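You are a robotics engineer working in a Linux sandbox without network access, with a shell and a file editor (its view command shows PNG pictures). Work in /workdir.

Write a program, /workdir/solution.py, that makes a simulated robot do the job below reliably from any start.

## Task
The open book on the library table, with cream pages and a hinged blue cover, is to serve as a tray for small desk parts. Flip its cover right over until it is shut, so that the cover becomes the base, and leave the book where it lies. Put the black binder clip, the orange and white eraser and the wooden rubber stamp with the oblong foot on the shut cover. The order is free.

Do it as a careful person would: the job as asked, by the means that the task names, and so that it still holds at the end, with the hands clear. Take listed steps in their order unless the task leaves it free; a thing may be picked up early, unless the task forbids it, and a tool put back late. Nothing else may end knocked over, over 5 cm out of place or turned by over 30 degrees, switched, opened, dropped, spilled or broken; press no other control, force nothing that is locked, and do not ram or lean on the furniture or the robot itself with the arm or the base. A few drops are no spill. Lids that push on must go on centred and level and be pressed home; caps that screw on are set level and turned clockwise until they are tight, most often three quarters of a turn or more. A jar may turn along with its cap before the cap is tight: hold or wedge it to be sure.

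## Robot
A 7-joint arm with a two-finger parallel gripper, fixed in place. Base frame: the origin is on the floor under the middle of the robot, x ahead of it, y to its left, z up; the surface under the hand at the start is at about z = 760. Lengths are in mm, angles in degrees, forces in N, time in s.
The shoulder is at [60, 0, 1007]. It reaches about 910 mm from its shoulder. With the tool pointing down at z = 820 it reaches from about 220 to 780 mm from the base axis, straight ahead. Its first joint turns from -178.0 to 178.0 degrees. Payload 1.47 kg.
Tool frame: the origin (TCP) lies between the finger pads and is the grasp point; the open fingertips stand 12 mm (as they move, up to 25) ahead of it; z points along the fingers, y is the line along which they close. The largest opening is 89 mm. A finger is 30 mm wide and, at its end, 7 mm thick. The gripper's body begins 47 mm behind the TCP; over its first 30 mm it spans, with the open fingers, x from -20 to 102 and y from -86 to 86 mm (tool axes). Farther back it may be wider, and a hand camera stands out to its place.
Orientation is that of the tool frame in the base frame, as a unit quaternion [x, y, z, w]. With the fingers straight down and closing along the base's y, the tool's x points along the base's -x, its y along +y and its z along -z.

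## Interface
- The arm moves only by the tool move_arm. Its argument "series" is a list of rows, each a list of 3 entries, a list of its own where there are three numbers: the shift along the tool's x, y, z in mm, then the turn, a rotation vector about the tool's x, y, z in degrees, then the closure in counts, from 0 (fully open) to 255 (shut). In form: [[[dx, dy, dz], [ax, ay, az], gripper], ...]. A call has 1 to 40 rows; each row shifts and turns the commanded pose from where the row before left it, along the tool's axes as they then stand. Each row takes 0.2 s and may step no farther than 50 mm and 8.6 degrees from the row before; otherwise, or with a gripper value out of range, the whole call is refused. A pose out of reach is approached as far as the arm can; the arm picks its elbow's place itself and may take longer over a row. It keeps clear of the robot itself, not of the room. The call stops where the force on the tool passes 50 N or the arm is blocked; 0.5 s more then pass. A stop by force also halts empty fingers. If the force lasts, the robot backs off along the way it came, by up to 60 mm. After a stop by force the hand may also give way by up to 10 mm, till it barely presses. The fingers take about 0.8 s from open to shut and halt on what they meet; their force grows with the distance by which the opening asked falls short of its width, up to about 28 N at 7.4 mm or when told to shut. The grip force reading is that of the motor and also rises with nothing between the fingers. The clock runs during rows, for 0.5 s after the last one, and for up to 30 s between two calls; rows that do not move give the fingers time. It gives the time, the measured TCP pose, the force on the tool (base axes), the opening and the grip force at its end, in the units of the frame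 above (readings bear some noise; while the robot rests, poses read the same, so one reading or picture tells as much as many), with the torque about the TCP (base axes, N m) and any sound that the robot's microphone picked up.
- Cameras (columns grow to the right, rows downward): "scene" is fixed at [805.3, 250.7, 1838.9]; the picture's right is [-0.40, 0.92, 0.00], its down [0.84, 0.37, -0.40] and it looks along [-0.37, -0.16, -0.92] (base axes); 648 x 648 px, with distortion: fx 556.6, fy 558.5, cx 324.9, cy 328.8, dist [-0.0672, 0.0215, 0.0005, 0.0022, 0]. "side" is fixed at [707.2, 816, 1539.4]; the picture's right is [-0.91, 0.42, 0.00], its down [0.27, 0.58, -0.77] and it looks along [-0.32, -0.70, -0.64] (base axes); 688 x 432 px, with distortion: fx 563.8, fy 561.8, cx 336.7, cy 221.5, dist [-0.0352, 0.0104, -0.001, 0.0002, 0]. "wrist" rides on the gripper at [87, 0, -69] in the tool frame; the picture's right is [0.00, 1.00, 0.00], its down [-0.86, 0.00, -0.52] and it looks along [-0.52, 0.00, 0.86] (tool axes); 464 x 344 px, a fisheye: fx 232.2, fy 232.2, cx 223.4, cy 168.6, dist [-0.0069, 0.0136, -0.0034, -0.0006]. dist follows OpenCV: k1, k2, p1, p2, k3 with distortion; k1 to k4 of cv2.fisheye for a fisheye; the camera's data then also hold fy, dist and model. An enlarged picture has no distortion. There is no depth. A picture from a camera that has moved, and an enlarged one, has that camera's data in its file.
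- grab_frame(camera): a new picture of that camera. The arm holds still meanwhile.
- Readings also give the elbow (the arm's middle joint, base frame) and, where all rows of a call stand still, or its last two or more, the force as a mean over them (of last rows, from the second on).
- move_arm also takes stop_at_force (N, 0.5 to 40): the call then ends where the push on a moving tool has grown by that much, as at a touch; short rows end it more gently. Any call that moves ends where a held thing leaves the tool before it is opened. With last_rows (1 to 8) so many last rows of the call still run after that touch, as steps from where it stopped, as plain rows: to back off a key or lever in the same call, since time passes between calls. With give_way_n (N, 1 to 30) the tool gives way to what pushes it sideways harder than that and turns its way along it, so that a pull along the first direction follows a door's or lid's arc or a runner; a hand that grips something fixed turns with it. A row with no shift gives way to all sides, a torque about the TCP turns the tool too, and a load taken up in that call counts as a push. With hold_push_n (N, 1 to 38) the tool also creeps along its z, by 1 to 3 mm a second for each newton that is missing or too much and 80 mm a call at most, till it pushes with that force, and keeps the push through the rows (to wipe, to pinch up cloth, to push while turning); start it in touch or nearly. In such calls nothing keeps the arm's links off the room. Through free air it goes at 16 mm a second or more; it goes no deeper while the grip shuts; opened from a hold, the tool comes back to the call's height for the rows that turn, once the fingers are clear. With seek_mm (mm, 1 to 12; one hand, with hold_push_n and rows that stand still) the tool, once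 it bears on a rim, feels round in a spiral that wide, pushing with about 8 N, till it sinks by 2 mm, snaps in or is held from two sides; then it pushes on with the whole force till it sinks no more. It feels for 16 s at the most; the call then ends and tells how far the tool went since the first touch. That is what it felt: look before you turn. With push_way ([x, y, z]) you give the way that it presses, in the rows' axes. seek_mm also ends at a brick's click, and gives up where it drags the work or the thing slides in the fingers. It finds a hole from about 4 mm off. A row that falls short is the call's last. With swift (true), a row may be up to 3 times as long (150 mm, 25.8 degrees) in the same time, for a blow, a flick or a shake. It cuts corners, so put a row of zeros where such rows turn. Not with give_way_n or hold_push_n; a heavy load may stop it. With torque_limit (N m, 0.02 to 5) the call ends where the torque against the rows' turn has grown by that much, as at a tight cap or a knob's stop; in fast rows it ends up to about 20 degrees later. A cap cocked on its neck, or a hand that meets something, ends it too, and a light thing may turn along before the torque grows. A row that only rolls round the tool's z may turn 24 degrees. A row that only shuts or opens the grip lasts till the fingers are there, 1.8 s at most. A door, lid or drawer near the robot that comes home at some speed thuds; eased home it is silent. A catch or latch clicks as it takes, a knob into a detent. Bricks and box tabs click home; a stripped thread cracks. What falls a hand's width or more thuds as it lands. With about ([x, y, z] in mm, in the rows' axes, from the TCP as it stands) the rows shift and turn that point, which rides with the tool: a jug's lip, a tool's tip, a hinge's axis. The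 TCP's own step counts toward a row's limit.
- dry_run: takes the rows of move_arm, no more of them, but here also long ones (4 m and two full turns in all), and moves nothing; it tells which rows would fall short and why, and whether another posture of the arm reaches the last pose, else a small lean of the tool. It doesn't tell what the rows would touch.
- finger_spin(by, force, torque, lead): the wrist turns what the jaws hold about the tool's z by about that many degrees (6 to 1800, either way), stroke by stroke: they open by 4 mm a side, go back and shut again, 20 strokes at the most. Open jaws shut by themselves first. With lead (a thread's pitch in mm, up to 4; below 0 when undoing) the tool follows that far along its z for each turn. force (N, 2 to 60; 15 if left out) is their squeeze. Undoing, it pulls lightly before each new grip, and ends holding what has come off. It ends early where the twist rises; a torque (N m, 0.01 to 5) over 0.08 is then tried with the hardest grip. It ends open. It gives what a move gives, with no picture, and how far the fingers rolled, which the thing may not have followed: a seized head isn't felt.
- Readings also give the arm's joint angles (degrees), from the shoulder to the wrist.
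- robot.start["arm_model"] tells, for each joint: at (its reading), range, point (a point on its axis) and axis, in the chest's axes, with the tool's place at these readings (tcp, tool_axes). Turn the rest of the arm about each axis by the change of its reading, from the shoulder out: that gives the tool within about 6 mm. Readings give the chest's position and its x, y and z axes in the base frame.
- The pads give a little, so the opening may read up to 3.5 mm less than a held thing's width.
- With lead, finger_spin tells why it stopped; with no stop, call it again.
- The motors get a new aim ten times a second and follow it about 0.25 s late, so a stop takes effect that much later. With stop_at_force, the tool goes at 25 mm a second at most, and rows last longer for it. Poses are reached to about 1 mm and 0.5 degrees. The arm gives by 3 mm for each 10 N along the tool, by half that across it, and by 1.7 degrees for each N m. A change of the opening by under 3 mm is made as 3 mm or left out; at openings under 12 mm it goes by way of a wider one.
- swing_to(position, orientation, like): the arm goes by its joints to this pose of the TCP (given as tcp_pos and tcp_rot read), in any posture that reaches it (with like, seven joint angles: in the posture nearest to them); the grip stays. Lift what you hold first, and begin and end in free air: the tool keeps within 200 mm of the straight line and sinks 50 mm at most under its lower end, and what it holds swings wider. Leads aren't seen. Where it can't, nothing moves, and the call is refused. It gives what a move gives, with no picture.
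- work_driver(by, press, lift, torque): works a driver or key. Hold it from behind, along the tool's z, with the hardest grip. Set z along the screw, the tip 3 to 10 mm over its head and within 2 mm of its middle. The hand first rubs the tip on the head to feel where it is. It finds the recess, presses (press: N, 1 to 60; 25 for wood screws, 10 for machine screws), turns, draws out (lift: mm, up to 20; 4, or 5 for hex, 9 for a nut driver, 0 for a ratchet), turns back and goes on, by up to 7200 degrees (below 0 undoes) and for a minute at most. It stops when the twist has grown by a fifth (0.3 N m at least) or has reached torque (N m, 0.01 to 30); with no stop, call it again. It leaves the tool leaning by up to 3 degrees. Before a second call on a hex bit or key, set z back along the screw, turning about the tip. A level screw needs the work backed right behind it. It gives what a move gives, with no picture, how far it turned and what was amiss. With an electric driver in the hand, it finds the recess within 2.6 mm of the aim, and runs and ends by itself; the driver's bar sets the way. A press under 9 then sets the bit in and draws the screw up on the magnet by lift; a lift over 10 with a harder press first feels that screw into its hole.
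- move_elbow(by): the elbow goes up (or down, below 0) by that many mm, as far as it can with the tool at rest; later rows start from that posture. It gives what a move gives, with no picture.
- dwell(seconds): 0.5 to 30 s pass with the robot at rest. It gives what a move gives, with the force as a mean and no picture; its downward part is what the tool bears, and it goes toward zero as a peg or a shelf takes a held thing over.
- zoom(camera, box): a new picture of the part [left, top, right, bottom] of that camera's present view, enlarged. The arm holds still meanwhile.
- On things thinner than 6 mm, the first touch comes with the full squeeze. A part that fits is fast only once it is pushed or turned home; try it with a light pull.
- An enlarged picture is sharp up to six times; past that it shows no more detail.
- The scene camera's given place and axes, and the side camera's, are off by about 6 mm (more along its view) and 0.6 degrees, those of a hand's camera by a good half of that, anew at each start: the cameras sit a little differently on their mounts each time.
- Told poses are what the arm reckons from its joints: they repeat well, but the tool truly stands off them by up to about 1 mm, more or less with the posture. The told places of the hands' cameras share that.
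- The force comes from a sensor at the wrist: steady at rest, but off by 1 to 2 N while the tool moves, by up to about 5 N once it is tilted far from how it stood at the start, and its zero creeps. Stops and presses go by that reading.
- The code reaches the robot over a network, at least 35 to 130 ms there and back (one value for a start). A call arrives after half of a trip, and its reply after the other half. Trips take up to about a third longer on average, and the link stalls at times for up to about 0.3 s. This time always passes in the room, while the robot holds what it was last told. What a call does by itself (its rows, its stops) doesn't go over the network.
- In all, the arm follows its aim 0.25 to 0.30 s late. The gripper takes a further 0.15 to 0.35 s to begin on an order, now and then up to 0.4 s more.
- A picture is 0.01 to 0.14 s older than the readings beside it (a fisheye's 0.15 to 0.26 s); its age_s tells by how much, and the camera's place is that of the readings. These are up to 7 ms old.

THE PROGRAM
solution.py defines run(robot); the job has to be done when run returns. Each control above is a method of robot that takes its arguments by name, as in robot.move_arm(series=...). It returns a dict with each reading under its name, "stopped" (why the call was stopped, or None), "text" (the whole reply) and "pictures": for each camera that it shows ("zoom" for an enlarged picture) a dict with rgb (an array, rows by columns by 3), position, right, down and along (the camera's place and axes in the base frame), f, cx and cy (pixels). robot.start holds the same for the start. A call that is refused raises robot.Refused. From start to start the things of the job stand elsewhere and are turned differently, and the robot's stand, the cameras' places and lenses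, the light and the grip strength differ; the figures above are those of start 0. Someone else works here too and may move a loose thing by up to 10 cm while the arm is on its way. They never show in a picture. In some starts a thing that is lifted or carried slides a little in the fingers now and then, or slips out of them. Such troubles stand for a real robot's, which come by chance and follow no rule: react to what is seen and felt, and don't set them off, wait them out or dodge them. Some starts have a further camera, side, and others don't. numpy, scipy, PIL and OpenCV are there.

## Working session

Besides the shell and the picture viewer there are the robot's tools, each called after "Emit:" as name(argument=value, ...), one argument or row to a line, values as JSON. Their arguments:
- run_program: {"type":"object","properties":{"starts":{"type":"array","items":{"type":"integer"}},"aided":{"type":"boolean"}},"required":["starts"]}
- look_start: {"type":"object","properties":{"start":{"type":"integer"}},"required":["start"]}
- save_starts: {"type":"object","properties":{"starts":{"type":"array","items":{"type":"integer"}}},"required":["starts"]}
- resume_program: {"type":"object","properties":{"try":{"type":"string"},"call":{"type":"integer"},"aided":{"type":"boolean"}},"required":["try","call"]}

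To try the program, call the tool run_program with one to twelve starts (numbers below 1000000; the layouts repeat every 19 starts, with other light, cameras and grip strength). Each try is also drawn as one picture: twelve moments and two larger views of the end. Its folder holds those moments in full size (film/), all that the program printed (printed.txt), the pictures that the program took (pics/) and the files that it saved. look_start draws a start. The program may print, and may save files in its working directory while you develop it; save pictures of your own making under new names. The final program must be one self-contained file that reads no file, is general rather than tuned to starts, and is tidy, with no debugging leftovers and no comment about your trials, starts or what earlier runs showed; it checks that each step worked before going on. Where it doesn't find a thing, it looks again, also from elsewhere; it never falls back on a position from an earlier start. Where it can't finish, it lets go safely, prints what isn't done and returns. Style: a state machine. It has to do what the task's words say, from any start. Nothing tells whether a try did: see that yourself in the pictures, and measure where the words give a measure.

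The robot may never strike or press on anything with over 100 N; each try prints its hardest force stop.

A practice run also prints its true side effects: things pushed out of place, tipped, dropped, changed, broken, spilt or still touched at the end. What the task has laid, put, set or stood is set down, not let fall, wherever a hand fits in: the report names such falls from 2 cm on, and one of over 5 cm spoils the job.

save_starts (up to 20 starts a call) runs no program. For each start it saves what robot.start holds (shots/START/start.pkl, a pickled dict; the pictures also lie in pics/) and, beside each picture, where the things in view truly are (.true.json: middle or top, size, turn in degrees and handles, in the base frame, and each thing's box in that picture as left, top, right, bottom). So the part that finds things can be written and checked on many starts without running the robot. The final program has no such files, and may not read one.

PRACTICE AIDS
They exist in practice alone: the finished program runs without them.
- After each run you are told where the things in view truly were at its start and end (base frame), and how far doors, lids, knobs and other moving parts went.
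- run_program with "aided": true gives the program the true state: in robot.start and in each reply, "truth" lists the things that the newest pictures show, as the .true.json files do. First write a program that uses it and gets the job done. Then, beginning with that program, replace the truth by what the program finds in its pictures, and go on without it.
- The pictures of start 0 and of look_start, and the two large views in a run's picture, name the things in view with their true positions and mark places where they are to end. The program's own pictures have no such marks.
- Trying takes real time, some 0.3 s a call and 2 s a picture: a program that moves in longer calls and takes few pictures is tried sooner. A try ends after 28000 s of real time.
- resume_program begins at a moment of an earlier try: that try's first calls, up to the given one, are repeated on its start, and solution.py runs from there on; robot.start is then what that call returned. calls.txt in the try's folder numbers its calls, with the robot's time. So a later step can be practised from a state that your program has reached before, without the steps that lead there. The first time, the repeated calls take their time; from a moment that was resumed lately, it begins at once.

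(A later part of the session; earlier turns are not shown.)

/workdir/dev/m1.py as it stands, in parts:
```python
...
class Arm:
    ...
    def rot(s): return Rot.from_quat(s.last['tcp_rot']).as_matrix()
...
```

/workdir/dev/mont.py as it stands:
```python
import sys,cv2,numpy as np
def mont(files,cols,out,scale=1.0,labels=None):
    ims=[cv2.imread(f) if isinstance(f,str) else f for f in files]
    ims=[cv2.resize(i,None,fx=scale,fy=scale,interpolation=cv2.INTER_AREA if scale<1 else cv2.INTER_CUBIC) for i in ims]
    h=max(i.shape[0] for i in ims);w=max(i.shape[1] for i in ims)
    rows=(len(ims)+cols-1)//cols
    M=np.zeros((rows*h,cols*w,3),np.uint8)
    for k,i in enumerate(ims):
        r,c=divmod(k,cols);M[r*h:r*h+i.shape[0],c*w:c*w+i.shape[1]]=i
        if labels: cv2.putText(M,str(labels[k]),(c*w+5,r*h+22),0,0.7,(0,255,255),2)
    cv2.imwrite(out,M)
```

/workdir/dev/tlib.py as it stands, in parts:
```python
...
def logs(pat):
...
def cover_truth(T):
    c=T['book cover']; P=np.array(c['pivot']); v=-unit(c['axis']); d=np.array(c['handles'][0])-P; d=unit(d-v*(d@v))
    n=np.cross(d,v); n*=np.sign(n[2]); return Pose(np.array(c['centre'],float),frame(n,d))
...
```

View /workdir/dev/m.png

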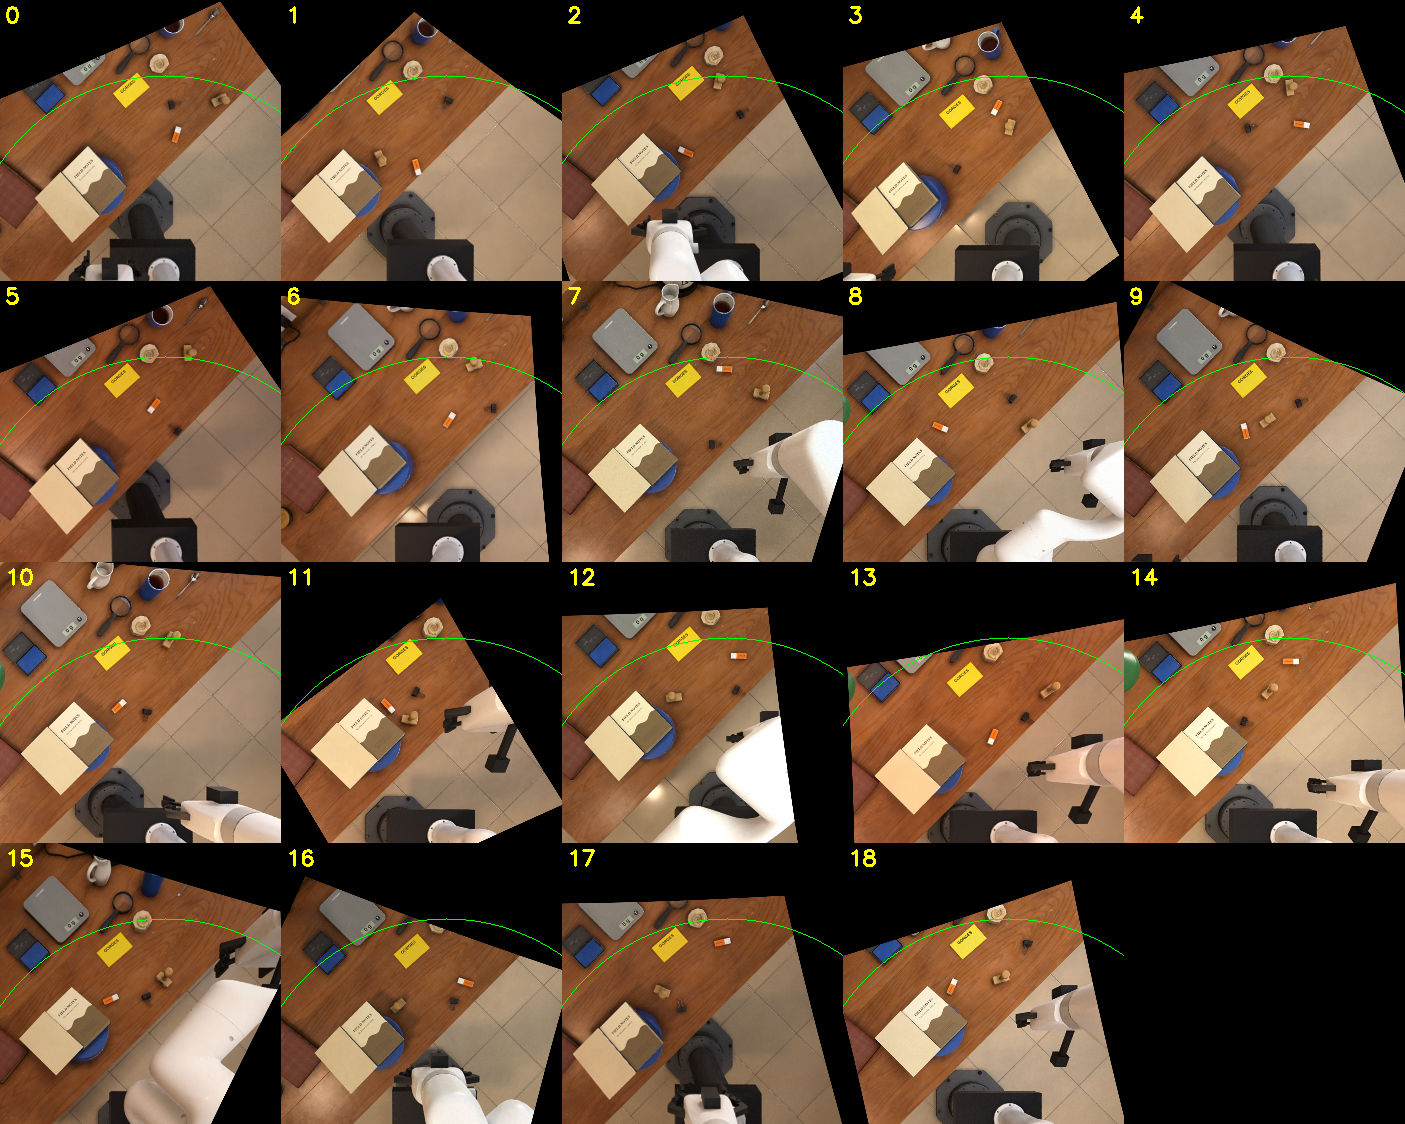

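```bash
cd /workdir/dev && cat > t8.py <<'EOF'
from tlib import *
for d,tag,mk,T in logs('/workdir/runs/00[5-7]*/log.pkl'):
    if tag in('open','end') and 'book cover' in T:
        t=cover_truth(T); print(d,tag,T['book cover']['now'],round(np.degrees(np.arcsin(t.rot[2,0])),1),round(np.degrees(np.arcsin(t.rot[2,1])),1),T['book cover']['pivot'],T['book cover']['centre'])
EOF
python t8.py | head -20; python - <<'EOF'
import pickle
s=pickle.load(open('/workdir/shots/3/start.pkl','rb')); print(s.keys()); print({k:v for k,v in s['pictures']['wrist'].items() if k!='rgb'}); print(s['arm_model'])
for k in range(19):
    s=pickle.load(open(f'/workdir/shots/{k}/start.pkl','rb')); print(k,s['tcp_pos'],s['joint angles'])
EOF
```

```text
005_start5 open 185.0 -3.0 11.5 [403.0, 363.0, 886.0] [354.0, 410.0, 883.0]
005_start5 end -0.0 -4.7 -10.9 [404.0, 362.0, 888.0] [451.0, 314.0, 882.0]
006_start1 open 185.0 -3.1 11.5 [403.0, 434.0, 886.0] [354.0, 481.0, 883.0]
006_start1 end 185.0 -2.6 11.5 [403.0, 434.0, 885.0] [355.0, 481.0, 883.0]
006_start2 open 185.0 -2.9 11.5 [473.0, 363.0, 886.0] [425.0, 410.0, 883.0]
006_start2 end -0.0 -4.8 -10.9 [475.0, 362.0, 888.0] [522.0, 314.0, 882.0]
006_start3 open 185.0 -2.9 11.5 [367.0, 398.0, 886.0] [319.0, 445.0, 883.0]
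006_start3 end 185.0 2.6 9.2 [415.0, 407.0, 879.0] [356.0, 440.0, 883.0]
006_start4 open 185.0 -3.0 11.5 [403.0, 363.0, 886.0] [354.0, 410.0, 883.0]
noref /workdir/runs/006_start4/log.pkl in
006_start4 end -0.0 -4.7 -10.9 [404.0, 362.0, 888.0] [451.0, 314.0, 882.0]
006_start6 open 185.0 -3.0 11.5 [403.0, 292.0, 886.0] [354.0, 339.0, 883.0]
006_start6 end -0.0 -4.7 -10.9 [404.0, 292.0, 888.0] [451.0, 243.0, 882.0]
006_start7 open 185.0 -3.0 11.5 [403.0, 363.0, 886.0] [354.0, 410.0, 883.0]
006_start7 end -0.0 -4.7 -10.9 [404.0, 362.0, 888.0] [451.0, 314.0, 882.0]
006_start8 open 185.0 -3.0 11.5 [367.0, 399.0, 886.0] [319.0, 446.0, 883.0]
006_start8 end 185.0 0.8 10.4 [391.0, 396.0, 884.0] [340.0, 440.0, 886.0]
006_start9 open 185.0 -3.0 11.5 [403.0, 363.0, 886.0] [354.0, 410.0, 883.0]
006_start9 end -0.0 -4.7 -10.9 [404.0, 362.0, 888.0] [451.0, 314.0, 882.0]
dict_keys(['stopped', 'text', 'time_s', 'tcp_pos', 'tcp_rot', 'ft_force', 'ft_torque', 'opening', 'gripper_force', 'joint angles', 'elbow', 'chest position', 'chest axes', 'pictures', 'arm_model'])
{'position': array([ 212.8,  252.6, 1328.9]), 'right': array([-3.e-04,  1.e+00, -2.e-04]), 'down': array([8.564e-01, 4.000e-04, 5.164e-01]), 'along': array([ 5.164e-01, -1.000e-04, -8.564e-01]), 'f': 232.2, 'cx': 223.4, 'cy': 168.6, 'fy': 232.2, 'dist': array([-0.0069,  0.0136, -0.0034, -0.0006]), 'model': 'fisheye', 'age_s': 0.19}
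{'at': [46.35, -13.19, 0.19, 80.91, 0.04, 112.27, -133.49], 'range': [[-175.0, 175.0], [-116.0, 118.0], [-175.0, 175.0], [-3.0, 181.0], [-175.0, 175.0], [-95.0, 178.0], [-175.0, 175.0]], 'point': [[60.0, 0.0, 0.0], [60.0, 0.0, 0.0], [13.9, -48.4, 285.3], [49.0, -11.3, 297.2], [246.7, 197.5, 498.8], [246.7, 197.5, 498.8], [299.0, 252.7, 401.8]], 'axis': [[0.0, 0.0, 1.0], [-0.7236, 0.6902, 0.0], [-0.1575, -0.1651, 0.9736], [-0.7258, 0.6879, -0.0008], [0.6363, 0.6718, 0.3791], [-0.726, 0.6877, -0.0001], [0.0001, 0.0001, -1.0]], 'slides': [False, False, False, False, False, False, False], 'tcp': [299.0, 252.7, 252.0], 'tool_axes': [[-1.0, -0.0007, -0.0001], [-0.0007, 1.0, 0.0001], [0.0001, 0.0001, -1.0]]}
0 [399.1, 234.9, 1188.5] [36.0, -8.1, -1.1, 89.0, -0.2, 99.2, -145.2]
1 [117.5, 373.3, 1225.3] [80.6, -11.4, 0.5, 85.7, 0.1, 105.8, -98.9]
2 [399.2, 255.8, 1161.5] [37.0, -7.6, 0.0, 93.1, 0.0, 94.5, -143.1]
3 [299.0, 252.7, 1258.8] [46.4, -13.2, 0.2, 80.9, 0.0, 112.3, -133.5]
4 [306.2, 94.2, 1194.5] [63.6, -39.8, -22.1, 108.9, -14.5, 108.1, -138.1]
5 [116.5, 369.3, 1201.5] [80.7, -14.4, 0.5, 92.9, 0.1, 101.6, -98.8]
6 [161.6, 334.7, 1182.1] [72.3, -20.4, 0.6, 101.6, 0.2, 98.8, -107.2]
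7 [360.7, 20.1, 1217.3] [81.6, -43.5, -37.3, 97.2, -27.8, 116.9, -140.7]
8 [391.5, -6.1, 1232.2] [-97.8, -46.7, 42.9, 87.8, 36.7, 123.9, 137.3]
9 [214.5, 399.9, 1155.5] [67.6, -7.2, 1.1, 93.8, 0.1, 93.4, -111.3]
10 [344.9, 184.7, 1253.4] [60.1, -16.8, -19.4, 84.1, -6.0, 111.7, -140.7]
11 [358.9, 156.1, 1233.9] [72.8, -22.4, -30.3, 89.8, -11.8, 109.4, -139.5]
12 [458.8, -65.0, 1208.6] [-110.9, -39.4, 58.2, 82.5, 36.8, 115.6, 138.2]
13 [302.9, 106.4, 1254.5] [72.4, -33.6, -24.3, 93.1, -14.9, 117.4, -135.0]
14 [301.4, 108.9, 1244.4] [62.8, -32.8, -19.9, 96.2, -11.7, 114.6, -139.1]
15 [390.9, -20.7, 1201.6] [-86.3, -43.2, 42.7, 97.0, 30.6, 114.1, 141.2]
16 [357.0, 98.0, 1234.5] [79.0, -31.6, -34.6, 92.6, -18.9, 113.2, -139.0]
17 [434.2, 188.1, 1165.5] [54.4, -9.4, -24.3, 93.3, -3.9, 95.4, -149.8]
18 [392.9, 83.1, 1171.0] [86.1, -38.7, -42.8, 103.4, -26.2, 105.4, -137.2]
```

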